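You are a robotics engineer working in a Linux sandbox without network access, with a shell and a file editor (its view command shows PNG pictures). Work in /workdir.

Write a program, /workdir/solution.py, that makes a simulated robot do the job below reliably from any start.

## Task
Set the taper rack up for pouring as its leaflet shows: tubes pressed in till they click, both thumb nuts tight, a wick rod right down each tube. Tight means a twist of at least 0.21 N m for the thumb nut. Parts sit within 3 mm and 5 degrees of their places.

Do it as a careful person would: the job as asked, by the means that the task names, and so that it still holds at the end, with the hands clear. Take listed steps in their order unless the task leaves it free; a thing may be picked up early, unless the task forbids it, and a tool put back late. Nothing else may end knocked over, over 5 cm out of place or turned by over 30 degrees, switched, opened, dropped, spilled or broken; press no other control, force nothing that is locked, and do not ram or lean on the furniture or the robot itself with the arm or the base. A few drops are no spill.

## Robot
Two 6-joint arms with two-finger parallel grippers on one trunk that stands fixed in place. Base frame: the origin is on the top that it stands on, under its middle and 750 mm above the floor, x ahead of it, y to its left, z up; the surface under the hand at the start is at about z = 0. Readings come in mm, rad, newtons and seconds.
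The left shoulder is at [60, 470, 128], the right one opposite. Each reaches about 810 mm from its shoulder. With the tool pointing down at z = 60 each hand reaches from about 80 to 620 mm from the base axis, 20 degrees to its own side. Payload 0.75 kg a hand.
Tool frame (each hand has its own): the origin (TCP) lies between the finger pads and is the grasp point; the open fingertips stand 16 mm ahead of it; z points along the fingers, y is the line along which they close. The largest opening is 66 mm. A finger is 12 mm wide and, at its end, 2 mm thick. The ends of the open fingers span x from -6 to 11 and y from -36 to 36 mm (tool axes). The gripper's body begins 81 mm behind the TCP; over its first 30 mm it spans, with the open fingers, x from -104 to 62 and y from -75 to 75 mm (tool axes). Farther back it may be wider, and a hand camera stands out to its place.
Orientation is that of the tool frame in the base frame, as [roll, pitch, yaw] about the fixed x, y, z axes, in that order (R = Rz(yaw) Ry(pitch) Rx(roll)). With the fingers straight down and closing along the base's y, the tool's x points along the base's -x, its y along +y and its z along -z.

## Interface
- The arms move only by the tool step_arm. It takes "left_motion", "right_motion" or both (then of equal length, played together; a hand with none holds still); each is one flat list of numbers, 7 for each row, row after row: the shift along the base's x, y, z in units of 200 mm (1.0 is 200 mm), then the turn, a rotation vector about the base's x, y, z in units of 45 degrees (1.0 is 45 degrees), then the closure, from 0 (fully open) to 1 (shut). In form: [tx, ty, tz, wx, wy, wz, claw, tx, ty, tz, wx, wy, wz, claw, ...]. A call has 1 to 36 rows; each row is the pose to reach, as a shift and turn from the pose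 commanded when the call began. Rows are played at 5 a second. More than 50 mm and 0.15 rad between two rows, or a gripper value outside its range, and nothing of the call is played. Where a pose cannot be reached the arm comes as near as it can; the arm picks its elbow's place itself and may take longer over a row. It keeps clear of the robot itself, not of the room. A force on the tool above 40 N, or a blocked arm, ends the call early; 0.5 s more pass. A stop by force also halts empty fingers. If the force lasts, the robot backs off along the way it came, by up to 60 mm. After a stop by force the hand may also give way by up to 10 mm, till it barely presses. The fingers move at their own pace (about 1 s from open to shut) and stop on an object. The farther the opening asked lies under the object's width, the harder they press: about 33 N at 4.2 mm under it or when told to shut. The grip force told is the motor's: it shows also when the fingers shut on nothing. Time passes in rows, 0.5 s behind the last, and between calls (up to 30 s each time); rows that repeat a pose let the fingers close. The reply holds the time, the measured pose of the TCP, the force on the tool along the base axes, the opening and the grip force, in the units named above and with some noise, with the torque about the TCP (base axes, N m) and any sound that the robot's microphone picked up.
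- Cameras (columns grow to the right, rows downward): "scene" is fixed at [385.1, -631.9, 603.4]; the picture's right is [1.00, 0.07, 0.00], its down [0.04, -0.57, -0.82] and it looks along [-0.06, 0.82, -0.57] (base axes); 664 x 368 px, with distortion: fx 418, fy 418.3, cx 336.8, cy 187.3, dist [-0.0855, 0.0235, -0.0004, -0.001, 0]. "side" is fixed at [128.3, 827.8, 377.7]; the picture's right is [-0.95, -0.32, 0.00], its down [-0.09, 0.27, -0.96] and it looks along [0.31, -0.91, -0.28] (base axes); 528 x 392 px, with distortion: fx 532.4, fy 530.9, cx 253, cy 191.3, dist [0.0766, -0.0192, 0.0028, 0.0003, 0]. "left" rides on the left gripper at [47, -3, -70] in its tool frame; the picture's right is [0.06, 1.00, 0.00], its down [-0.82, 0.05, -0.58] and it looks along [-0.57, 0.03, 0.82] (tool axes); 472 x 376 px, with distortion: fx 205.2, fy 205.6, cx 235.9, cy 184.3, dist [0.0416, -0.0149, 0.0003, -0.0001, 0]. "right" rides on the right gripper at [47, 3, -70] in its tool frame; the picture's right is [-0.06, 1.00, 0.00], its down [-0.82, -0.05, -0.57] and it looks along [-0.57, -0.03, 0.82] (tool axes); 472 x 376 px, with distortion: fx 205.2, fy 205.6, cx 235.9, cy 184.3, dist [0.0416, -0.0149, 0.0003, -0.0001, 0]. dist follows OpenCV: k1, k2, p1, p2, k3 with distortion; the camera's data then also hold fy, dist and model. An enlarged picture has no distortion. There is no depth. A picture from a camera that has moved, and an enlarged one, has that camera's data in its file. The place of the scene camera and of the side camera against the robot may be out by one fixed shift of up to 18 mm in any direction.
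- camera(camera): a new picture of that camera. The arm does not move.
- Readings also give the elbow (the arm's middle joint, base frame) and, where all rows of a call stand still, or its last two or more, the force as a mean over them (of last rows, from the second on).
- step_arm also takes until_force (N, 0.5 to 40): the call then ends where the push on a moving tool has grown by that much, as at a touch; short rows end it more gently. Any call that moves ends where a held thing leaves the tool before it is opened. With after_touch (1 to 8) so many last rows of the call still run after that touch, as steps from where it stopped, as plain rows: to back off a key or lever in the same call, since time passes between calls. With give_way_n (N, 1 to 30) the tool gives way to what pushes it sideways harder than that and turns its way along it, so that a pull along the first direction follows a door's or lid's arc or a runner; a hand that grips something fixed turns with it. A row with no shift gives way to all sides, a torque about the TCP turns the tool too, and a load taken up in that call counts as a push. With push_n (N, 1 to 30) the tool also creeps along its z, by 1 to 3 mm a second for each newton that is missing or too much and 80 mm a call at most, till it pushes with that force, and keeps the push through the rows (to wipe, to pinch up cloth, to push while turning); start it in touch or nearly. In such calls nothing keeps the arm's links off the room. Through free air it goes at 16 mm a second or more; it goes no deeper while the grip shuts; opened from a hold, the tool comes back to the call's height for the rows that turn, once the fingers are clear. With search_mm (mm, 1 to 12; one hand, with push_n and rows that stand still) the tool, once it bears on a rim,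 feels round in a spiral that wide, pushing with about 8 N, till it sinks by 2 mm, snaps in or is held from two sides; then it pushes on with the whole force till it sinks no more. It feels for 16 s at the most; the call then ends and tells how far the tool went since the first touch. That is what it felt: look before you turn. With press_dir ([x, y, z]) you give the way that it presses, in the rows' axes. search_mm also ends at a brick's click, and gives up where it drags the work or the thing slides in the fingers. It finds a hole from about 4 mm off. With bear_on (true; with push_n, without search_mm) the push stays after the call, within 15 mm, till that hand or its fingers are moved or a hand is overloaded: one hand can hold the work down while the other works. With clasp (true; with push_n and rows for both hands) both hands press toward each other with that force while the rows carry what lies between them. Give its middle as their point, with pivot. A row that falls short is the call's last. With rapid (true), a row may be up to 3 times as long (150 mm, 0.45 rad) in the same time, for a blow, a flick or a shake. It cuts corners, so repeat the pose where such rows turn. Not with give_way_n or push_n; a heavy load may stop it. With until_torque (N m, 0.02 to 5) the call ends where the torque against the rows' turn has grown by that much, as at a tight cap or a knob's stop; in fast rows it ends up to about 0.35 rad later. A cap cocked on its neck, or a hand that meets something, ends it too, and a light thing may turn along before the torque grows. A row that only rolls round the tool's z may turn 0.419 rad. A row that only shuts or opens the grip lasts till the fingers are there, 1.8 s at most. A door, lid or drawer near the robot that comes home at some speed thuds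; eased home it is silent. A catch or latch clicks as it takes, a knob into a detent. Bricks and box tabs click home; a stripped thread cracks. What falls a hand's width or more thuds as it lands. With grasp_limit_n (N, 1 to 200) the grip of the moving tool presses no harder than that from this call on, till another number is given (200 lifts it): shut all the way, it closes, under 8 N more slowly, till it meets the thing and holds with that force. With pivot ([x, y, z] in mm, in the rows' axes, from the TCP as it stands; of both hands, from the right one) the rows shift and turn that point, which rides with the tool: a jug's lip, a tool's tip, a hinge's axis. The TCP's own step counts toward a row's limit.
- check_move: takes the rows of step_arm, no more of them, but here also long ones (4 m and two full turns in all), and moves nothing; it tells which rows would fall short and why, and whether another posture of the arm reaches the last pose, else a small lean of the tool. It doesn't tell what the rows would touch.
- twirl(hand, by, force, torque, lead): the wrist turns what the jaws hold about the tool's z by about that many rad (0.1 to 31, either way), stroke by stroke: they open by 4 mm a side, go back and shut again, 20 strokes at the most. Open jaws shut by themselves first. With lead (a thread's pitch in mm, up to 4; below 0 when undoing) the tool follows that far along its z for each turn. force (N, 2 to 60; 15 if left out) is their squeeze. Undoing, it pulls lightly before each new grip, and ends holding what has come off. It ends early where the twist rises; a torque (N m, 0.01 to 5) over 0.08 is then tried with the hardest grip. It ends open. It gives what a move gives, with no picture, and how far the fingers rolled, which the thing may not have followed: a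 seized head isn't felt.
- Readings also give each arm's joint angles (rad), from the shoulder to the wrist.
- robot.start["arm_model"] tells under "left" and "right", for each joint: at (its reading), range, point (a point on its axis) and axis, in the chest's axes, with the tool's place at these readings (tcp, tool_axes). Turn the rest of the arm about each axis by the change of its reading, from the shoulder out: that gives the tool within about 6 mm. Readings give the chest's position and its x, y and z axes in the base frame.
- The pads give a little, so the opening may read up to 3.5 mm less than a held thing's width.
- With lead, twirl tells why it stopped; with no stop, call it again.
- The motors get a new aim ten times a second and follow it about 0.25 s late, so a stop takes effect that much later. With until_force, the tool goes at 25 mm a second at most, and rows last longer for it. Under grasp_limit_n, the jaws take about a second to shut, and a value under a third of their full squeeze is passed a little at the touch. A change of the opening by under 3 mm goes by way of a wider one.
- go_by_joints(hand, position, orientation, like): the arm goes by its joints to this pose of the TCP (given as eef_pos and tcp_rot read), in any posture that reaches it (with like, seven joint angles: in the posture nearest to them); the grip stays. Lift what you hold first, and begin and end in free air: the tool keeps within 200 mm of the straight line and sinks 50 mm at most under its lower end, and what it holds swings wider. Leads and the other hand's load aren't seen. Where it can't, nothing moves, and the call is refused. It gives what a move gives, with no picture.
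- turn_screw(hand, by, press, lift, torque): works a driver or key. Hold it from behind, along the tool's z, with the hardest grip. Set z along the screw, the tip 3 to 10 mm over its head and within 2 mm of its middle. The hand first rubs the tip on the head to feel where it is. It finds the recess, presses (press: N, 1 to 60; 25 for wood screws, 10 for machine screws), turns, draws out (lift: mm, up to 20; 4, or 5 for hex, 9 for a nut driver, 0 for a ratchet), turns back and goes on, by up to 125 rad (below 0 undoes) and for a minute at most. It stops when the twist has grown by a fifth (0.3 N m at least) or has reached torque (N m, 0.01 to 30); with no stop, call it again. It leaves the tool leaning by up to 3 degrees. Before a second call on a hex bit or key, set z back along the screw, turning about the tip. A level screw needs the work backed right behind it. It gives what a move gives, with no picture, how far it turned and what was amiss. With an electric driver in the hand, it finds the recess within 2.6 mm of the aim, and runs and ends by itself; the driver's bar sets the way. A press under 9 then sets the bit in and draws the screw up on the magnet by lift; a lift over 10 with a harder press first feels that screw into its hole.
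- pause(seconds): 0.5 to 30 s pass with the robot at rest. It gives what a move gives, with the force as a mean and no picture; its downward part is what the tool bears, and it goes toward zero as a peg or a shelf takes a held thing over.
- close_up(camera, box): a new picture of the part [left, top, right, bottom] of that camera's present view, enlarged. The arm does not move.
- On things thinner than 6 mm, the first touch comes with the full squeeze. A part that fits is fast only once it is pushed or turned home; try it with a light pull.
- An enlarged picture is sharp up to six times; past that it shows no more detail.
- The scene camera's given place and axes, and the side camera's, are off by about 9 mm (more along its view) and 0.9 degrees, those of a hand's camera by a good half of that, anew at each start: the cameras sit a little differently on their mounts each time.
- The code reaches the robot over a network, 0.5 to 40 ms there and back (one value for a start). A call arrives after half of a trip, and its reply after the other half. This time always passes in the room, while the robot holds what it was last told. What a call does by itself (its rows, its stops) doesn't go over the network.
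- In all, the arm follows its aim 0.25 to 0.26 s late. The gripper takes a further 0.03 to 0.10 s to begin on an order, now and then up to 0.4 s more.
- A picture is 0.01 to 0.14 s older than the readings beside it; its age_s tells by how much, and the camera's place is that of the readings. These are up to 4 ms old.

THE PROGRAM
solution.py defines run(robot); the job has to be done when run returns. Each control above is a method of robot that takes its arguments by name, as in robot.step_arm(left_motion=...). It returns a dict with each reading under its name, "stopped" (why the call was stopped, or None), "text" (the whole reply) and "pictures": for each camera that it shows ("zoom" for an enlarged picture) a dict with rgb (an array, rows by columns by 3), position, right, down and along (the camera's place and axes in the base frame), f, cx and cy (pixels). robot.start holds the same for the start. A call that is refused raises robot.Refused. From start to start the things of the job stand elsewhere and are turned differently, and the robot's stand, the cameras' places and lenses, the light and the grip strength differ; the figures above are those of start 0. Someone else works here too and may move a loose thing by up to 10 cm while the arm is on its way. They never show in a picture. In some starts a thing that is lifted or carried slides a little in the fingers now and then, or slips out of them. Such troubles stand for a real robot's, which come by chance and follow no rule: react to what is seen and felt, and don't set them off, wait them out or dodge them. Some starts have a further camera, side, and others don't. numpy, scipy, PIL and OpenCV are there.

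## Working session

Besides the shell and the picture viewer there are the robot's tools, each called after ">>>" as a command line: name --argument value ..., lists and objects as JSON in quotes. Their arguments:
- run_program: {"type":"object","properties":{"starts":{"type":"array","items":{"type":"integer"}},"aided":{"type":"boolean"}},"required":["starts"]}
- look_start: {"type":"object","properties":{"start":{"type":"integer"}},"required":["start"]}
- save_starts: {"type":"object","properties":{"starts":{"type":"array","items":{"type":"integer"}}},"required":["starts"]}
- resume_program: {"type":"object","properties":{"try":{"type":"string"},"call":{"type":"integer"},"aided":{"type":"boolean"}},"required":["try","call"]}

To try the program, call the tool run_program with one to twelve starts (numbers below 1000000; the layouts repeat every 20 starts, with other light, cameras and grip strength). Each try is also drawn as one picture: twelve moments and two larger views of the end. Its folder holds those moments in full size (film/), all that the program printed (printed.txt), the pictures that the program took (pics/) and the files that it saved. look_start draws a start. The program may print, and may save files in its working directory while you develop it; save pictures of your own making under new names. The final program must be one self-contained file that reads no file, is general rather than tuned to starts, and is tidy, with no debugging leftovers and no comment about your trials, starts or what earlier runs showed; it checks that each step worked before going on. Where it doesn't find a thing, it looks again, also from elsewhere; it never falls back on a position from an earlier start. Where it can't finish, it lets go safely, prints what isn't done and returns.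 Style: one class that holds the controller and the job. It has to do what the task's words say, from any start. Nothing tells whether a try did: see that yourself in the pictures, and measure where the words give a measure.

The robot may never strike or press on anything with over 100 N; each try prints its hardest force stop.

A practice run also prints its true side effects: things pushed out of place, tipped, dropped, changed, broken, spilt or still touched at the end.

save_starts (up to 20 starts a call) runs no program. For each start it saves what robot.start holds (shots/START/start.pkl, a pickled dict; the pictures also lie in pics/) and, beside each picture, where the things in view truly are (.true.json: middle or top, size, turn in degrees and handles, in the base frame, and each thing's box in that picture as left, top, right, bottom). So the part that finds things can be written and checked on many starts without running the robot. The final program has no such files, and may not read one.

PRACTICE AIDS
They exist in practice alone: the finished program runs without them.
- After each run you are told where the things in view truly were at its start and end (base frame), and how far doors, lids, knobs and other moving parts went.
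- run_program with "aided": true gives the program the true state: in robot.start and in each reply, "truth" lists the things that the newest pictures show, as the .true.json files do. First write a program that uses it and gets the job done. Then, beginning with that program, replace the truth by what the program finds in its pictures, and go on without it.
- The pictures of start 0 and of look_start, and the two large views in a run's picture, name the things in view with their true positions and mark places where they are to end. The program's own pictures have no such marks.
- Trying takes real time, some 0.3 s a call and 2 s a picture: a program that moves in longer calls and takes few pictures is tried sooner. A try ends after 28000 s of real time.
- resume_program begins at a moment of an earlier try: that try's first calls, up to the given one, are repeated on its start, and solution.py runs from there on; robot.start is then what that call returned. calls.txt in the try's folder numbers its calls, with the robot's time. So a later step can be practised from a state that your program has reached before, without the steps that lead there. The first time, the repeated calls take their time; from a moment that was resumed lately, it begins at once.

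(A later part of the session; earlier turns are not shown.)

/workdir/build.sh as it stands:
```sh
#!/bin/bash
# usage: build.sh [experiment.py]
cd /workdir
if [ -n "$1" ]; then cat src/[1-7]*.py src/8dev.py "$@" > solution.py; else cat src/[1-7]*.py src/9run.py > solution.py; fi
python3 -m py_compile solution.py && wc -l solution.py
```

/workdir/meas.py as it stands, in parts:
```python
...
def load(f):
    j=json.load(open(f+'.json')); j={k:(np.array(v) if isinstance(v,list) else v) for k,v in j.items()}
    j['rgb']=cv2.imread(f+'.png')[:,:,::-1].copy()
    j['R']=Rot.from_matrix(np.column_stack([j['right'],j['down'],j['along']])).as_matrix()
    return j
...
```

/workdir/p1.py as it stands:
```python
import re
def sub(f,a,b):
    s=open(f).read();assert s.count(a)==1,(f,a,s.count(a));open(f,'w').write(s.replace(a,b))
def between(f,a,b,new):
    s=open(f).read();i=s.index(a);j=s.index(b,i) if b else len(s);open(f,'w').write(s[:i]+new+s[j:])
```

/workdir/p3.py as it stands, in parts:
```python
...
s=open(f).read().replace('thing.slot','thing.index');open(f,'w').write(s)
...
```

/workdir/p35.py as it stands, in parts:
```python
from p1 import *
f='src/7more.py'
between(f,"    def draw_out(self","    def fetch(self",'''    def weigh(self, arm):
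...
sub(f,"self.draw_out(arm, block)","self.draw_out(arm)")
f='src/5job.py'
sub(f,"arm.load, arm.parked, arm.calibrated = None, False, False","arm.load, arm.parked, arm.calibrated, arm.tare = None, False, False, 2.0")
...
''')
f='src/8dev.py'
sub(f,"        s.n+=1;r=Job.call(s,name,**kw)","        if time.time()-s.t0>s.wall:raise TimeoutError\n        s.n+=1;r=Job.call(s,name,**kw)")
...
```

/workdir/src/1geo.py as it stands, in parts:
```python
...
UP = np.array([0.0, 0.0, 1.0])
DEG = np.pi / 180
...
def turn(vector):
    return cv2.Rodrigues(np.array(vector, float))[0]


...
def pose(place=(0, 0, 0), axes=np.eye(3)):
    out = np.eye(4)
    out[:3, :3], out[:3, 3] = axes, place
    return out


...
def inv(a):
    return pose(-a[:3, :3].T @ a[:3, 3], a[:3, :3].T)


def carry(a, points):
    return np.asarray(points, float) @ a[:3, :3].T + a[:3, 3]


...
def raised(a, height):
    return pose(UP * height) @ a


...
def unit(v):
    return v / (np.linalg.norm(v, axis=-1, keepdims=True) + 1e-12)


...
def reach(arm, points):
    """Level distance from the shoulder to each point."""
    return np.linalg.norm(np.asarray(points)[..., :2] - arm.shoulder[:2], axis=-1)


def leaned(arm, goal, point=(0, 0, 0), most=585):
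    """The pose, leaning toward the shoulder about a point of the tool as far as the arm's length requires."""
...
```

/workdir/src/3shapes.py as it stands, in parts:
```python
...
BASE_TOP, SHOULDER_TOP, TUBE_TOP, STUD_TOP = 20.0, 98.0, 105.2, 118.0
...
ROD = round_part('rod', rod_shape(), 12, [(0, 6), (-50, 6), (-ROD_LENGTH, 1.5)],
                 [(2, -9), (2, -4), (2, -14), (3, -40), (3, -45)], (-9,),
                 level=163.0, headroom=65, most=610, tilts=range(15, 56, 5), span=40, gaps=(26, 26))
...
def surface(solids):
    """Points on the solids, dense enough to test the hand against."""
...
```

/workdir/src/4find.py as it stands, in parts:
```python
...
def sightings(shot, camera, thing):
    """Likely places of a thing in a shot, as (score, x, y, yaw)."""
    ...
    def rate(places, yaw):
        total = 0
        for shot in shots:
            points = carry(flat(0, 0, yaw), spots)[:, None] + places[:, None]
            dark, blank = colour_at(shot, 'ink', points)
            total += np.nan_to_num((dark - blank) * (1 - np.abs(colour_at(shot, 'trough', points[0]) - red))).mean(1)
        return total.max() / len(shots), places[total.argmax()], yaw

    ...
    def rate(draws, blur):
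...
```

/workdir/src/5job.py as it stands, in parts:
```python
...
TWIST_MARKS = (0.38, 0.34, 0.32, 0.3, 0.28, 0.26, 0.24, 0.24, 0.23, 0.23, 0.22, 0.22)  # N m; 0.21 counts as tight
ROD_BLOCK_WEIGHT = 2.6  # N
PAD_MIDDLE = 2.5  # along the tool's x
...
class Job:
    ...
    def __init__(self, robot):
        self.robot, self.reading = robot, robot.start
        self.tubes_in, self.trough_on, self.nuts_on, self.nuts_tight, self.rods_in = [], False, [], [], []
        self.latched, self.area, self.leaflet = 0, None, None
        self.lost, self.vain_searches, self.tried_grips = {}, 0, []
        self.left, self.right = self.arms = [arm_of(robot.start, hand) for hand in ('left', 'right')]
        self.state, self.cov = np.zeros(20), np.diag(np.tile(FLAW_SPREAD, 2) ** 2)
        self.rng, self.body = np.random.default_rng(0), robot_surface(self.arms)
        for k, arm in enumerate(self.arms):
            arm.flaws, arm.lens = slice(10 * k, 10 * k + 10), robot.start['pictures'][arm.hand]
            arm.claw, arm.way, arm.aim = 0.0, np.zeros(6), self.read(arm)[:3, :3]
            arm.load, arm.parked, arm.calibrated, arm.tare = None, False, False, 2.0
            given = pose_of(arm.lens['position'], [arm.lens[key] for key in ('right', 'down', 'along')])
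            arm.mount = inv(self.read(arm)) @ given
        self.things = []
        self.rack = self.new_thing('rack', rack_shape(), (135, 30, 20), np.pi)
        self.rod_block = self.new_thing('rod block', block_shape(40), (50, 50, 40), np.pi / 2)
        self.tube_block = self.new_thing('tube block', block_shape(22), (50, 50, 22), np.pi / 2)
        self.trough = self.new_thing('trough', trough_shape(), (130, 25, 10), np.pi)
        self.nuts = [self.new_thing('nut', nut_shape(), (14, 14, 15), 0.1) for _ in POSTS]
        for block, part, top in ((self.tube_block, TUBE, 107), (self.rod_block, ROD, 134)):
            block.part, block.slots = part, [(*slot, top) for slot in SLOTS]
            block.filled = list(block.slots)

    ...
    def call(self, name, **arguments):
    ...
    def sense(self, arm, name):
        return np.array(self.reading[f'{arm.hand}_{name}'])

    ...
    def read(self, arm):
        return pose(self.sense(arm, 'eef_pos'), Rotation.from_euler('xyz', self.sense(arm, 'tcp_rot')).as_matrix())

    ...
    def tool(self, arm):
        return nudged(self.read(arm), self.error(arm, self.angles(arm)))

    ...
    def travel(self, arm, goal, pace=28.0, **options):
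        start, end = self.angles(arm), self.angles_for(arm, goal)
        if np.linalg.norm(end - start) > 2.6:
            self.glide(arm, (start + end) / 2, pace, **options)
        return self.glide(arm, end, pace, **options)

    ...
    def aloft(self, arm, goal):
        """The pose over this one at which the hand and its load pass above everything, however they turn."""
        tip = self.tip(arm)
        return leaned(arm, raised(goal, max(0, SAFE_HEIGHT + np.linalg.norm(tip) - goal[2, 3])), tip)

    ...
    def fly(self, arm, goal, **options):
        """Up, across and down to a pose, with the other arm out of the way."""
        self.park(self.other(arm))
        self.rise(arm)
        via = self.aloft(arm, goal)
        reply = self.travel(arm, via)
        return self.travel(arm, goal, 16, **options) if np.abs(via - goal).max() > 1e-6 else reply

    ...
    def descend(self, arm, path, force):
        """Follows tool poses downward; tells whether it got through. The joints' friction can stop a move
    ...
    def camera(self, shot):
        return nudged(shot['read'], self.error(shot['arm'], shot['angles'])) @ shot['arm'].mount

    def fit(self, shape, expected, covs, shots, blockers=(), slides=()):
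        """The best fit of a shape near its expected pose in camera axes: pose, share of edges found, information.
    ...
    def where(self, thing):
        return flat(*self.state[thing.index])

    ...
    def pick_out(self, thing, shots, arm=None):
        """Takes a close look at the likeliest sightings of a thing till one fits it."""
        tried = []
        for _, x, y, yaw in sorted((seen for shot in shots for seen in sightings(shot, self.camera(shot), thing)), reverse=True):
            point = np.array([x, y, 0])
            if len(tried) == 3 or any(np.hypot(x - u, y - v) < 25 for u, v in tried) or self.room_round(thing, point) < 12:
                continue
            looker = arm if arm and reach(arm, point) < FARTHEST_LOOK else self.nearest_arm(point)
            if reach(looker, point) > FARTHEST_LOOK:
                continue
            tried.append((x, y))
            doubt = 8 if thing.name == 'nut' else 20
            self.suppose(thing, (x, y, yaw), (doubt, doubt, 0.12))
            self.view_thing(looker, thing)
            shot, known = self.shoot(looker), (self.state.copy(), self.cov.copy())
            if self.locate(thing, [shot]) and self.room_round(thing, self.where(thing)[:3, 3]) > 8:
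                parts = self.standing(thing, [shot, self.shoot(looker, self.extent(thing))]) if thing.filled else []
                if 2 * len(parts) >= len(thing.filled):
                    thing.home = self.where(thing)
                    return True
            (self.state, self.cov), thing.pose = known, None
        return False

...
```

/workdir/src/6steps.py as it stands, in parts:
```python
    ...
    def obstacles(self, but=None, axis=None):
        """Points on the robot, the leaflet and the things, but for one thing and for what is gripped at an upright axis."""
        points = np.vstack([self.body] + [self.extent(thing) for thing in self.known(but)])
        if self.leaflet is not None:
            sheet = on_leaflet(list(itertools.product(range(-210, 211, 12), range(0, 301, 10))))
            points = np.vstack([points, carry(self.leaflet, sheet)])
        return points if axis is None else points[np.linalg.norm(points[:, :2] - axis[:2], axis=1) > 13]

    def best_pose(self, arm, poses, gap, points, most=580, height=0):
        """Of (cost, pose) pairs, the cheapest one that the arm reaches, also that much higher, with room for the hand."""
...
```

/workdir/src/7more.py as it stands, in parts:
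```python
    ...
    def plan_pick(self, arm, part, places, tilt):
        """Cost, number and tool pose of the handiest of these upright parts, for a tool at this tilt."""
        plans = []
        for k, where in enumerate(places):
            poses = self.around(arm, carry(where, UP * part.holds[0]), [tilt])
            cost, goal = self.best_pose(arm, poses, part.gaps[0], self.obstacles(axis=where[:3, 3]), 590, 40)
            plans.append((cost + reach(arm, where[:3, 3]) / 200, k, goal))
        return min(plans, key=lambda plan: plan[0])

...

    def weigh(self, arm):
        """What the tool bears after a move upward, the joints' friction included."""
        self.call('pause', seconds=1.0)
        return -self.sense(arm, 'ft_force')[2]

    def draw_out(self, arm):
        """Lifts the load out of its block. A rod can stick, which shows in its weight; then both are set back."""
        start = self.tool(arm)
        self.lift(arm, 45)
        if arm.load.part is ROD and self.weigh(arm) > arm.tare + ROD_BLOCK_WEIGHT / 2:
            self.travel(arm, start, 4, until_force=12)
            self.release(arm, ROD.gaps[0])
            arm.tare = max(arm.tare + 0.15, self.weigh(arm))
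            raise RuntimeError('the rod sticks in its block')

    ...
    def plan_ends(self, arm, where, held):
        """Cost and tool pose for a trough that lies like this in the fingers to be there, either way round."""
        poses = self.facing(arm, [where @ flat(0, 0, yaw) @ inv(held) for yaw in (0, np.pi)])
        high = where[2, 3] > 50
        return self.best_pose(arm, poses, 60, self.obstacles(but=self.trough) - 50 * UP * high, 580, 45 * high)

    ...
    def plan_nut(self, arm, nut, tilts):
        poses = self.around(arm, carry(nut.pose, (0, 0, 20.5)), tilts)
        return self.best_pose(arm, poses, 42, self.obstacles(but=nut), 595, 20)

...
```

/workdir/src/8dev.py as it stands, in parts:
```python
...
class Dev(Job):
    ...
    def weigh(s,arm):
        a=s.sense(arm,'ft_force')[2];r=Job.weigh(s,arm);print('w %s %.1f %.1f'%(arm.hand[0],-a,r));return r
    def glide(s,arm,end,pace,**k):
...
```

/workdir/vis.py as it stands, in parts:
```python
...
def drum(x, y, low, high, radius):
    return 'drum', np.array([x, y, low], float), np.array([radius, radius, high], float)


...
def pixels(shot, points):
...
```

>>> run_program --starts '[158,167,168,169,172,173]'

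```text
start 158: the program ran to its end; ended at 235 s after 133 calls; force stops 0; side effects: tr rod1 is still touched; picture: runs/044_start158/film.png
truly, at the start (base frame, mm): rack base middle [342.0, 112.0, 59.0], turned -82.0 degrees; wick rod middle [437.0, -128.0, 71.0], turned 93.0 degrees; wick rod middle [434.0, -72.0, 71.0], turned 93.0 degrees; wick rod middle [379.0, -73.0, 71.0], turned 93.0 degrees; wick rod middle [381.0, -130.0, 71.0], turned 93.0 degrees; pouring trough middle [145.0, -23.0, 10.0], turned 100.0 degrees; mould tube middle [412.0, 333.0, 59.0], turned 90.0 degrees; mould tube middle [412.0, 389.0, 59.0], turned 90.0 degrees; mould tube middle [356.0, 389.0, 59.0], turned 90.0 degrees; mould tube middle [356.0, 333.0, 59.0], turned 90.0 degrees; thumb nut middle [204.0, 221.0, 8.0], turned -168.0 degrees; thumb nut middle [232.0, 32.0, 8.0], turned 103.0 degrees; rod block middle [408.0, -101.0, 20.0], turned -87.0 degrees; tube block middle [384.0, 361.0, 11.0], turned -90.0 degrees; taper rack leaflet middle [579.0, 139.0, 133.0], turned -89.0 degrees; lantern post middle [360.0, -330.0, 69.0], turned -90.0 degrees
truly, at the end (base frame, mm): rack base middle [342.0, 112.0, 59.0], turned -82.0 degrees; wick rod middle [272.0, -78.0, 6.0], turned -147.0 degrees; wick rod middle [439.0, -72.0, 120.0], turned 91.0 degrees; wick rod middle [200.0, 139.0, 6.0], turned -102.0 degrees; wick rod middle [258.0, -90.0, 6.0], turned -147.0 degrees; pouring trough middle [145.0, -23.0, 10.0], turned 100.0 degrees; mould tube middle [412.0, 333.0, 59.0], turned 90.0 degrees; mould tube middle [412.0, 389.0, 59.0], turned 90.0 degrees; mould tube middle [356.0, 389.0, 59.0], turned 90.0 degrees; mould tube middle [356.0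, 333.0, 59.0], turned 90.0 degrees; thumb nut middle [204.0, 221.0, 8.0], turned -168.0 degrees; thumb nut middle [232.0, 32.0, 8.0], turned 103.0 degrees; rod block middle [407.0, -100.0, 20.0], turned -89.0 degrees; lantern post middle [360.0, -390.0, 69.0], turned -90.0 degrees; lantern post middle [360.0, -330.0, 69.0], turned -90.0 degrees; lantern post middle [420.0, -390.0, 69.0], turned -90.0 degrees
ok | wall 238 clock 235 | latched | 0 | jam 3 | w r 1.8 2.3 | got 0 | forced drop rod [ 439. -132.  164.] | Trying again: the rod has left the fingers. | w r 3.3 2.2 | got 1 | jam -5 | w l 2.6 2.6 | got 2 | jam -4 | w l 1.8 2.4 | got 3

start 167: the program ran to its end; ended at 276 s after 140 calls; force stops 0; side effects: tr rod1 is still touched; picture: runs/044_start167/film.png
truly, at the start (base frame, mm): rack base middle [418.0, 62.0, 59.0], turned -109.0 degrees; wick rod middle [469.0, -186.0, 71.0], turned 86.0 degrees; wick rod middle [473.0, -130.0, 71.0], turned 86.0 degrees; wick rod middle [419.0, -124.0, 71.0], turned 86.0 degrees; wick rod middle [413.0, -180.0, 71.0], turned 86.0 degrees; pouring trough middle [223.0, 63.0, 10.0], turned -88.0 degrees; mould tube middle [433.0, 304.0, 59.0], turned 127.0 degrees; mould tube middle [399.0, 348.0, 59.0], turned 127.0 degrees; mould tube middle [354.0, 314.0, 59.0], turned 127.0 degrees; mould tube middle [388.0, 270.0, 59.0], turned 127.0 degrees; thumb nut middle [138.0, 166.0, 8.0], turned -159.0 degrees; thumb nut middle [295.0, -62.0, 8.0], turned 121.0 degrees; lantern base middle [380.0, -610.0, 14.0], turned -90.0 degrees; lantern candle middle [260.0, -700.0, 28.0], turned 90.0 degrees; lantern pane middle [404.0, -810.0, 56.0], turned -90.0 degrees; lantern post middle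 [410.0, -440.0, 69.0], turned -90.0 degrees
truly, at the end (base frame, mm): rack base middle [418.0, 62.0, 59.0], turned -109.0 degrees; wick rod middle [225.0, -137.0, 16.0], turned 34.0 degrees; wick rod middle [474.0, -132.0, 120.0], turned 71.0 degrees; wick rod middle [259.0, -126.0, 6.0], turned -86.0 degrees; wick rod middle [264.0, -138.0, 6.0], turned -80.0 degrees; pouring trough middle [223.0, 63.0, 10.0], turned -88.0 degrees; mould tube middle [433.0, 304.0, 59.0], turned 127.0 degrees; mould tube middle [399.0, 348.0, 59.0], turned 127.0 degrees; mould tube middle [354.0, 314.0, 59.0], turned 127.0 degrees; mould tube middle [388.0, 270.0, 59.0], turned 127.0 degrees; thumb nut middle [138.0, 166.0, 8.0], turned -159.0 degrees; thumb nut middle [295.0, -62.0, 8.0], turned 121.0 degrees; rod block middle [443.0, -155.0, 20.0], turned -93.0 degrees; lantern post middle [470.0, -380.0, 69.0], turned -90.0 degrees; lantern post middle [410.0, -380.0, 69.0], turned -90.0 degrees; taper rack leaflet middle [647.0, 87.0, 133.0], turned -90.0 degrees
ok | wall 275 clock 276 | latched | 0 | jam 3 | w r 2.7 2.4 | got 0 | forced drop rod [ 475. -184.  165.] | Trying again: the rod has left the fingers. | w r 2.7 2.0 | got 1 | jam 3 | w r 2.5 2.7 | got 2 | jam 3 | w r 2.1 2.1 | got 3

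start 168: the program ran to its end; ended at 212 s after 129 calls; force stops 0; side effects: tr rod1 is still touched; picture: runs/044_start168/film.png
truly, at the start (base frame, mm): rack base middle [384.0, 81.0, 59.0], turned -93.0 degrees; wick rod middle [463.0, -213.0, 71.0], turned 99.0 degrees; wick rod middle [455.0, -158.0, 71.0], turned 99.0 degrees; wick rod middle [401.0, -164.0, 71.0], turned 99.0 degrees; wick rod middle [407.0, -220.0, 71.0], turned 99.0 degrees; pouring trough middle [224.0, 75.0, 10.0], turned -130.0 degrees; mould tube middle [430.0, 294.0, 59.0], turned 73.0 degrees; mould tube middle [447.0, 347.0, 59.0], turned 73.0 degrees; mould tube middle [394.0, 364.0, 59.0], turned 73.0 degrees; mould tube middle [377.0, 311.0, 59.0], turned 73.0 degrees; thumb nut middle [214.0, 266.0, 8.0], turned 80.0 degrees; thumb nut middle [301.0, -182.0, 8.0], turned 162.0 degrees; tube block middle [412.0, 329.0, 11.0], turned -107.0 degrees; rod block middle [432.0, -189.0, 20.0], turned -81.0 degrees; taper rack leaflet middle [642.0, 25.0, 133.0], turned -91.0 degrees; lantern post middle [410.0, -380.0, 69.0], turned -90.0 degrees
truly, at the end (base frame, mm): rack base middle [384.0, 81.0, 59.0], turned -93.0 degrees; wick rod middle [220.0, -165.0, 13.0], turned 33.0 degrees; wick rod middle [455.0, -160.0, 120.0], turned 98.0 degrees; wick rod middle [182.0, -168.0, 6.0], turned -22.0 degrees; wick rod middle [206.0, -187.0, 6.0], turned -20.0 degrees; pouring trough middle [224.0, 75.0, 10.0], turned -130.0 degrees; mould tube middle [430.0, 294.0, 59.0], turned 73.0 degrees; mould tube middle [447.0, 347.0, 59.0], turned 73.0 degrees; mould tube middle [394.0, 364.0, 59.0], turned 73.0 degrees; mould tube middle [377.0,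 311.0, 59.0], turned 73.0 degrees; thumb nut middle [214.0, 266.0, 8.0], turned 80.0 degrees; thumb nut middle [301.0, -182.0, 8.0], turned 162.0 degrees; rod block middle [431.0, -191.0, 20.0], turned -84.0 degrees; lantern post middle [470.0, -380.0, 69.0], turned -90.0 degrees; lantern post middle [410.0, -380.0, 69.0], turned -90.0 degrees; taper rack leaflet middle [642.0, 25.0, 133.0], turned -91.0 degrees
ok | wall 227 clock 212 | latched | 0 | jam -5 | w r 2.8 2.6 | got 0 | forced drop rod [ 406. -168.  167.] | Trying again: the rod has left the fingers. | w r 2.9 1.4 | got 1 | jam 3 | w r 2.0 2.5 | got 2 | jam 4 | w r 1.8 1.5 | got 3

start 169: the program ran to its end; ended at 404 s after 198 calls; force stops 0; side effects: tr rod1 is still touched; picture: runs/044_start169/film.png
truly, at the start (base frame, mm): rack base middle [316.0, 45.0, 59.0], turned 23.0 degrees; wick rod middle [420.0, -139.0, 71.0], turned 121.0 degrees; wick rod middle [392.0, -91.0, 71.0], turned 121.0 degrees; wick rod middle [344.0, -117.0, 71.0], turned 121.0 degrees; wick rod middle [371.0, -166.0, 71.0], turned 120.0 degrees; pouring trough middle [125.0, 207.0, 10.0], turned 170.0 degrees; mould tube middle [430.0, 359.0, 59.0], turned 119.0 degrees; mould tube middle [402.0, 408.0, 59.0], turned 119.0 degrees; mould tube middle [353.0, 381.0, 59.0], turned 119.0 degrees; mould tube middle [381.0, 332.0, 59.0], turned 119.0 degrees; thumb nut middle [166.0, 325.0, 8.0], turned 113.0 degrees; thumb nut middle [138.0, 63.0, 8.0], turned 30.0 degrees; rod block middle [382.0, -128.0, 20.0], turned -59.0 degrees; taper rack leaflet middle [581.0, 40.0, 133.0], turned -93.0 degrees; tube block middle [392.0, 370.0, 11.0], turned -61.0 degrees; lantern post middle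 [360.0, -330.0, 69.0], turned -90.0 degrees
truly, at the end (base frame, mm): rack base middle [316.0, 45.0, 59.0], turned 23.0 degrees; wick rod middle [226.0, -125.0, 10.0], turned 137.0 degrees; wick rod middle [396.0, -95.0, 121.0], turned 120.0 degrees; wick rod middle [169.0, 63.0, 15.0], turned -158.0 degrees; wick rod middle [165.0, -119.0, 6.0], turned -134.0 degrees; pouring trough middle [125.0, 207.0, 10.0], turned 170.0 degrees; mould tube middle [430.0, 359.0, 59.0], turned 119.0 degrees; mould tube middle [402.0, 408.0, 59.0], turned 119.0 degrees; mould tube middle [353.0, 381.0, 59.0], turned 119.0 degrees; mould tube middle [381.0, 332.0, 59.0], turned 119.0 degrees; thumb nut middle [166.0, 325.0, 8.0], turned 113.0 degrees; thumb nut middle [138.0, 63.0, 8.0], turned 30.0 degrees; rod block middle [383.0, -129.0, 20.0], turned -63.0 degrees; taper rack leaflet middle [581.0, 40.0, 133.0], turned -93.0 degrees; lantern post middle [420.0, -330.0, 69.0], turned -90.0 degrees; lantern post middle [360.0, -330.0, 69.0], turned -90.0 degrees
ok | wall 412 clock 404 | latched | 0 | jam -5 | w r 1.6 2.6 | got 0 | forced drop rod [ 347. -121.  157.] | Trying again: the rod has left the fingers. | got 1 | jam 5 | w r 2.5 2.6 | got 2 | jam 4 | w r 2.8 2.5 | got 3

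start 172: the program ran to its end; ended at 151 s after 93 calls; force stops 0; side effects: tr rod0 is still touched; tr rod3 is still touched; picture: runs/044_start172/film.png
truly, at the start (base frame, mm): rack base middle [421.0, 89.0, 59.0], turned 122.0 degrees; wick rod middle [459.0, -163.0, 71.0], turned 78.0 degrees; wick rod middle [471.0, -108.0, 71.0], turned 78.0 degrees; wick rod middle [418.0, -95.0, 71.0], turned 78.0 degrees; wick rod middle [404.0, -150.0, 71.0], turned 78.0 degrees; pouring trough middle [274.0, 129.0, 10.0], turned 94.0 degrees; mould tube middle [404.0, 289.0, 59.0], turned 78.0 degrees; mould tube middle [416.0, 344.0, 59.0], turned 78.0 degrees; mould tube middle [361.0, 356.0, 59.0], turned 78.0 degrees; mould tube middle [349.0, 301.0, 59.0], turned 78.0 degrees; thumb nut middle [126.0, 146.0, 8.0], turned -152.0 degrees; thumb nut middle [181.0, -114.0, 8.0], turned 81.0 degrees; tube block middle [382.0, 322.0, 11.0], turned -102.0 degrees; rod block middle [438.0, -129.0, 20.0], turned -102.0 degrees; taper rack leaflet middle [641.0, 3.0, 133.0], turned -88.0 degrees; lantern post middle [410.0, -380.0, 69.0], turned -90.0 degrees
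truly, at the end (base frame, mm): rack base middle [421.0, 89.0, 59.0], turned 122.0 degrees; wick rod middle [263.0, -108.0, 23.0], turned -149.0 degrees; wick rod middle [471.0, -106.0, 71.0], turned 79.0 degrees; wick rod middle [416.0, -95.0, 71.0], turned 78.0 degrees; wick rod middle [265.0, -111.0, 6.0], turned -147.0 degrees; pouring trough middle [274.0, 129.0, 10.0], turned 94.0 degrees; mould tube middle [404.0, 289.0, 59.0], turned 78.0 degrees; mould tube middle [416.0, 344.0, 59.0], turned 78.0 degrees; mould tube middle [361.0, 356.0, 59.0], turned 78.0 degrees; mould tube middle [349.0, 301.0, 59.0], turned 78.0 degrees; thumb nut middle [126.0, 146.0, 8.0], turned -152.0 degrees; thumb nut middle [181.0, -114.0, 8.0], turned 81.0 degrees; rod block middle [439.0, -129.0, 20.0], turned -102.0 degrees; tube block middle [382.0, 322.0, 11.0], turned -102.0 degrees; lantern roof middle [295.0, -420.0, 32.0], turned -85.0 degrees; lantern post middle [410.0, -380.0, 69.0], turned -90.0 degrees
RuntimeError('the hand met something in its way') | wall 173 clock 151 | latched | 0 | jam 4 | w r 2.8 1.7 | got 0 | forced drop rod [ 456. -158.  160.] | Trying again: the rod has left the fingers. | w r 2.0 2.4 | got 1 | Traceback (most recent call last): | RuntimeError: the hand met something in its way

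start 173: the program ran to its end; ended at 270 s after 149 calls; force stops 0; side effects: tr rod2 is still touched; picture: runs/044_start173/film.png
truly, at the start (base frame, mm): rack base middle [345.0, 87.0, 59.0], turned 0.0 degrees; wick rod middle [295.0, -188.0, 71.0], turned 59.0 degrees; wick rod middle [324.0, -140.0, 71.0], turned 59.0 degrees; wick rod middle [279.0, -110.0, 71.0], turned 59.0 degrees; wick rod middle [248.0, -158.0, 71.0], turned 59.0 degrees; pouring trough middle [120.0, 80.0, 10.0], turned 77.0 degrees; mould tube middle [390.0, 225.0, 59.0], turned 68.0 degrees; mould tube middle [411.0, 277.0, 59.0], turned 68.0 degrees; mould tube middle [359.0, 298.0, 59.0], turned 68.0 degrees; mould tube middle [338.0, 246.0, 59.0], turned 68.0 degrees; thumb nut middle [224.0, 345.0, 8.0], turned 37.0 degrees; thumb nut middle [252.0, 17.0, 8.0], turned -74.0 degrees; rod block middle [287.0, -149.0, 20.0], turned -121.0 degrees; tube block middle [374.0, 261.0, 11.0], turned -112.0 degrees; taper rack leaflet middle [589.0, 120.0, 133.0], turned -90.0 degrees; lantern post middle [360.0, -330.0, 69.0], turned -90.0 degrees
truly, at the end (base frame, mm): rack base middle [345.0, 87.0, 59.0], turned 0.0 degrees; wick rod middle [164.0, -131.0, 9.0], turned -49.0 degrees; wick rod middle [372.0, -76.0, 6.0], turned 38.0 degrees; wick rod middle [285.0, -109.0, 122.0], turned 64.0 degrees; wick rod middle [162.0, -136.0, 6.0], turned 2.0 degrees; pouring trough middle [120.0, 80.0, 10.0], turned 77.0 degrees; mould tube middle [390.0, 225.0, 59.0], turned 68.0 degrees; mould tube middle [411.0, 277.0, 59.0], turned 68.0 degrees; mould tube middle [359.0, 298.0, 59.0], turned 68.0 degrees; mould tube middle [338.0, 246.0, 59.0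], turned 68.0 degrees; thumb nut middle [224.0, 345.0, 8.0], turned 37.0 degrees; thumb nut middle [252.0, 17.0, 8.0], turned -74.0 degrees; rod block middle [287.0, -147.0, 20.0], turned -125.0 degrees; lantern post middle [360.0, -390.0, 69.0], turned -90.0 degrees; lantern post middle [360.0, -330.0, 69.0], turned -90.0 degrees; lantern post middle [420.0, -390.0, 69.0], turned -90.0 degrees
ok | wall 276 clock 270 | latched | 0 | jam 5 | w r 3.5 3.2 | got 0 | forced drop rod [ 302. -187.  167.] | Trying again: the rod has left the fingers. | w r 3.1 3.6 | w r 2.3 2.8 | Trying again: the rod sticks in its block. | w r 1.9 2.6 | got 1 | jam -4 | w r 3.0 2.6 | got 2 | jam -4 | w l 2.7 -0.1 | got 3
```

```bash
cd /workdir && export OMP_NUM_THREADS=1 OPENBLAS_NUM_THREADS=1; python3 - <<'EOF'
import pickle
L=pickle.load(open('runs/044_start173/log.pkl','rb'))
p=[l for l in L if l['name']=='pause'][-1];print([k for k in p['r']]);print(p['r']['text'][:420])
EOF
cat > p36.py <<'EOF'
from p1 import *
f='src/7more.py'
sub(f,'''        """What the tool bears after a move upward, the joints' friction included."""
        self.call('pause', seconds=1.0)
        return -self.sense(arm, 'ft_force')[2]
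''','''        """What the tool bears after a move upward, the joints' friction included. The friction may ease off at
        rest, so the move's last reading counts too, less its noise."""
        last = -self.sense(arm, 'ft_force')[2]
        self.call('pause', seconds=1.0)
        return max(last - 0.6, -self.sense(arm, 'ft_force')[2])
''')
sub('src/5job.py',"None, False, False, 2.0","None, False, False, 2.2")
EOF
python3 p36.py; ./build.sh; awk 'length>125{print FILENAME": "FNR": "length}' src/[1-7]*.py; python3 - <<'EOF'
import ast,re,collections
src=open('solution.py').read();t=ast.parse(src)
words=collections.Counter(re.findall(r'\w+',src))
for n in ast.walk(t):
    if isinstance(n,ast.FunctionDef):
        if words[n.name]<2 and n.name!='__init__':print('unused def',n.name)
        st={x.id for x in ast.walk(n) if isinstance(x,ast.Name) and isinstance(x.ctx,ast.Store)}|{a.arg for a in n.args.args}
        ld={x.id for x in ast.walk(n) if isinstance(x,ast.Name) and isinstance(x.ctx,ast.Load)}
        if st-ld-{'_','self'}:print(n.name,st-ld-{'_','self'})
for n in t.body:
    if isinstance(n,ast.Assign):
        for x in ast.walk(n.targets[0]):
            if isinstance(x,ast.Name) and words[x.id]<2:print('unused',x.id)
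print([n.name for n in t.body if isinstance(n,ast.ClassDef)])
EOF
tail -5 solution.py
```

```text
['stopped', 'text', 'clock', 'left_eef_pos', 'left_tcp_rot', 'left_ft_force', 'left_mean force', 'left_moment', 'left_finger_gap', 'left_gripper_force', 'left_joint angles', 'left_elbow', 'right_eef_pos', 'right_tcp_rot', 'right_ft_force', 'right_mean force', 'right_moment', 'right_finger_gap', 'right_gripper_force', 'right_joint angles', 'right_elbow', 'chest position', 'chest axes']
clock: 270.3
left_eef_pos: [288.1, -108.5, 184.5]
left_tcp_rot: [-3.011, 0.562, 1.986]
left_ft_force: [2.0, -4.7, 0.1]
left_mean force: [1.22, -2.76, -1.36]
left_moment: [0.01, 0.02, 0.01]
left_finger_gap: 10.4
left_gripper_force: 33.3
left_joint angles: [1.154, 0.588, 0.0, 0.958, 0.152, 1.038, -0.08]
left_elbow: [146.8, 271.8, 345.3]
right_eef_pos: [284.2, -406.8, 285.7]
right_tcp_rot: [3.133, -0.033, -2.735]
right_
2103 solution.py
src/3shapes.py: 134: 129
src/4find.py: 84: 129
src/4find.py: 107: 127
src/5job.py: 394: 129
src/6steps.py: 261: 126
src/6steps.py: 302: 126
src/7more.py: 151: 126
src/7more.py: 212: 131
src/7more.py: 317: 130
['Job']
        print(f'Not done: {left}.' if left else 'The rack is set up.')


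def run(robot):
    Job(robot).run()
```

```bash
cd /workdir && export OMP_NUM_THREADS=1 OPENBLAS_NUM_THREADS=1; python3 - <<'EOF'
import pickle,glob
for run in sorted(glob.glob('runs/044_*')):
    L=pickle.load(open(run+'/log.pkl','rb'))
    for i,l in enumerate(L):
        if l['name']=='pause' and l['kw']['seconds']==1:
            h='left' if 'left_motion' in L[i-1]['kw'] else 'right';print((L[i-1]['r'][h+'_ft_force'][2],L[i-1]['r'].get(h+'_mean force',[0,0,None])[2],l['r'][h+'_mean force'][2]),end=' ')
    print()
import numpy as np
A=[]
for run in sorted(glob.glob('runs/04[0-3]_*')):
    L={l['n']:l for l in pickle.load(open(run+'/log.pkl','rb'))};T=[t for t in open(run+'/out.txt').read().split('\n') if 'TRUE' not in t]
    for i,t in enumerate(T):
        if 'grasp miss' in t:
            n=int(t.split()[0][1:]);jam=T[i+1].startswith('jam');u=T[i+1+jam]
            if ' lift 45' not in u:continue
            m=int(u.split()[0][1:]);h='left' if 'left_motion' in L[m]['kw'] else 'right'
            if 5<L[n]['r'][h+'_finger_gap']<12 and L[n]['r'][h+'_eef_pos'][2]>100:A.append(L[m]['r'].get(h+'_mean force',[0,0,99])[2])
print(np.sort(A)[:16],np.sort(A)[-6:],np.median(A))
EOF
for l in 3shapes.py:134 4find.py:84 4find.py:107 5job.py:394 6steps.py:261 6steps.py:302 7more.py:151 7more.py:212 7more.py:317; do sed -n "${l#*:}p" src/${l%:*}; done
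```

```text
(-1.8, None, -2.25) (-3.3, None, -2.13) (-2.6, None, -2.09) (-1.8, None, -1.94) 
(-2.7, None, -2.35) (-2.7, None, -2.27) (-2.5, None, -2.39) (-2.1, None, -2.1) 
(-2.8, None, -2.4) (-2.9, None, -2.44) (-2.0, None, -2.51) (-1.8, None, -2.47) 
(-1.6, None, -1.99) (-2.5, None, -2.07) (-2.8, None, -1.89) 
(-2.8, None, -2.3) (-2.0, None, -2.33) 
(-3.5, None, -2.67) (-3.1, None, -2.59) (-2.3, None, -2.45) (-1.9, None, -2.61) (-3.0, None, -2.6) (-2.7, None, -1.36) 
[99 99 99 99 99 99 99 99 99 99 99 99 99 99 99 99] [99 99 99 99 99 99] 99.0
    return surface(mast + [drum(*arm.shoulder[:2], z - 1, z, 100 if z < 20 else 60) for arm in arms for z in range(12, 140, 25)])
        score, place, yaw = max((rate(places, yaw + off * DEG) for off in np.linspace(-swing, swing, 7)), key=lambda fit: fit[0])
    at = np.clip((pixels(shot, carry(inv(shot['camera']), points)) + 1.5).astype(int), 0, np.array(shot[name].shape[::-1]) - 1)
        for _, x, y, yaw in sorted((seen for shot in shots for seen in sightings(shot, self.camera(shot), thing)), reverse=True):
                if score > faint and len(tried) < limit and all(np.linalg.norm((middle - other)[:2]) > 25 for other in tried):
        if self.fly(arm, leaned(arm, raised(goal, 45)), until_force=10)['stopped'] and self.tool(arm)[2, 3] > goal[2, 3] + 55:
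        view = self.best_pose(arm, [(-back / 20, pose(-back * ahead) @ over) for back in backs], 22, self.obstacles(), 600)[1]
            plans.append((cost + self.plan_ends(arm, raised(self.where(self.rack), SHOULDER_TOP), held)[0] + tilt / 30, arm, pick))
        rated = [(self.plan_nut(arm, nut, [0])[0], reach(arm, nut.pose[:3, 3]), nut) for nut in self.nuts if nut.pose is not None]
```

```bash
cd /workdir && export OMP_NUM_THREADS=1 OPENBLAS_NUM_THREADS=1; cat > p37.py <<'EOF'
from p1 import *
f='src/7more.py'
between(f,"    def weigh(self","    def draw_out(self",'''    def weigh(self, arm):
        """What the tool bears after a move upward, the joints' friction included."""
        self.call('pause', seconds=1.0)
        return -self.sense(arm, 'mean force')[2]

''')
sub('src/5job.py',"ROD_BLOCK_WEIGHT = 2.6","ROD_BLOCK_WEIGHT = 2.3")
sub('src/3shapes.py','''    return surface(mast + [drum(*arm.shoulder[:2], z - 1, z, 100 if z < 20 else 60) for arm in arms for z in range(12, 140, 25)])
''','''    feet = [drum(*arm.shoulder[:2], z - 1, z, 100 if z < 20 else 60) for arm in arms for z in range(12, 140, 25)]
    return surface(mast + feet)
''')
f='src/4find.py'
sub(f,'''        score, place, yaw = max((rate(places, yaw + off * DEG) for off in np.linspace(-swing, swing, 7)), key=lambda fit: fit[0])
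''','''        fits = [rate(places, yaw + off * DEG) for off in np.linspace(-swing, swing, 7)]
        score, place, yaw = max(fits, key=lambda fit: fit[0])
''')
sub(f,'''    at = np.clip((pixels(shot, carry(inv(shot['camera']), points)) + 1.5).astype(int), 0, np.array(shot[name].shape[::-1]) - 1)
''','''    spots = pixels(shot, carry(inv(shot['camera']), points))
    at = np.clip((spots + 1.5).astype(int), 0, np.array(shot[name].shape[::-1]) - 1)
''')
sub('src/5job.py','''        tried = []
        for _, x, y, yaw in sorted((seen for shot in shots for seen in sightings(shot, self.camera(shot), thing)), reverse=True):
''','''        tried, found = [], [seen for shot in shots for seen in sightings(shot, self.camera(shot), thing)]
        for _, x, y, yaw in sorted(found, reverse=True):
''')
f='src/6steps.py'
sub(f,'''                if score > faint and len(tried) < limit and all(np.linalg.norm((middle - other)[:2]) > 25 for other in tried):
''','''                new = all(np.linalg.norm((middle - other)[:2]) > 25 for other in tried)
                if new and score > faint and len(tried) < limit:
''')
sub(f,'''        if self.fly(arm, leaned(arm, raised(goal, 45)), until_force=10)['stopped'] and self.tool(arm)[2, 3] > goal[2, 3] + 55:
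''','''        stopped = self.fly(arm, leaned(arm, raised(goal, 45)), until_force=10)['stopped']
        if stopped and self.tool(arm)[2, 3] > goal[2, 3] + 55:
''')
f='src/7more.py'
sub(f,'''        view = self.best_pose(arm, [(-back / 20, pose(-back * ahead) @ over) for back in backs], 22, self.obstacles(), 600)[1]
''','''        views = [(-back / 20, pose(-back * ahead) @ over) for back in backs]
        view = self.best_pose(arm, views, 22, self.obstacles(), 600)[1]
''')
sub(f,'''        plans = []
        for arm, tilt in itertools.product(arms, (0, 8, 16, 24)):''','''        plans, seat = [], raised(self.where(self.rack), SHOULDER_TOP)
        for arm, tilt in itertools.product(arms, (0, 8, 16, 24)):''')
sub(f,"self.plan_ends(arm, raised(self.where(self.rack), SHOULDER_TOP), held)[0] + tilt","self.plan_ends(arm, seat, held)[0] + tilt")
sub(f,'''        rated = [(self.plan_nut(arm, nut, [0])[0], reach(arm, nut.pose[:3, 3]), nut) for nut in self.nuts if nut.pose is not None]
''','''        rated = [(self.plan_nut(arm, nut, [0])[0], reach(arm, nut.pose[:3, 3]), nut)
                 for nut in self.nuts if nut.pose is not None]
''')
sub('src/8dev.py',"print('w %s %.1f %.1f'%(arm.hand[0],-a,r))","print('w %.1f'%r)")
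EOF
python3 p37.py; grep -h -B1 "STOP stopped" runs/042_*/out.txt runs/043_*/out.txt | grep -A1 set_down | grep -c STOP; grep -h set_down runs/042_*/out.txt runs/043_*/out.txt | wc -l
```

```text
3
23
```

```bash
cd /workdir && export OMP_NUM_THREADS=1 OPENBLAS_NUM_THREADS=1; cat > p38.py <<'EOF'
from p1 import *
f='src/6steps.py'
sub(f,'''        stopped = self.fly(arm, leaned(arm, raised(goal, 45)), until_force=10)['stopped']
        if stopped and self.tool(arm)[2, 3] > goal[2, 3] + 55:
''','''        self.fly(arm, self.aloft(arm, raised(goal, 55)))
        if not self.descend(arm, [leaned(arm, raised(goal, z)) for z in range(175, 54, -10)], 10):
''')
EOF
python3 p38.py; rm -rf old/src38; cp -r src old/src38; cat > x_jam.py <<'EOF'
def experiment(s):
    s.wall=1550
    rng=np.random.default_rng(int(abs(s.reading['left_eef_pos'][0]*10+s.reading['right_eef_pos'][1]*100+s.reading['pictures']['left']['rgb'].sum())))
    old=s.draw_out;did=set()
    def draw_out(arm):
        if arm.load.part is ROD and len(s.rods_in) not in did:
            did.add(len(s.rods_in))
            T=s.tool(arm);a=rng.uniform(2,5.5);pv=pose(carry(T@arm.load.held,(0,0,-110)))
            ax=unit(np.cross(T[:3,1],UP));s.travel(arm,pv@pose(axes=turn(ax*a*DEG))@inv(pv)@T,4);print('jam %.0f'%a)
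        old(arm)
    s.draw_out=draw_out
    def d():
        k=int(rng.choice([1,1,2,2]));return k,round(rng.uniform(*[(.5,1),(.2,1),(.1,.8)][k]),2)
    s.drops=[{('tube',int(rng.integers(1,5))):d()},{('nut',int(rng.integers(1,3))):d()},{}][int(rng.integers(3))]
    print('drops',s.drops);s.run()
EOF
./build.sh x_jam.py
```

```text
2224 solution.py
```

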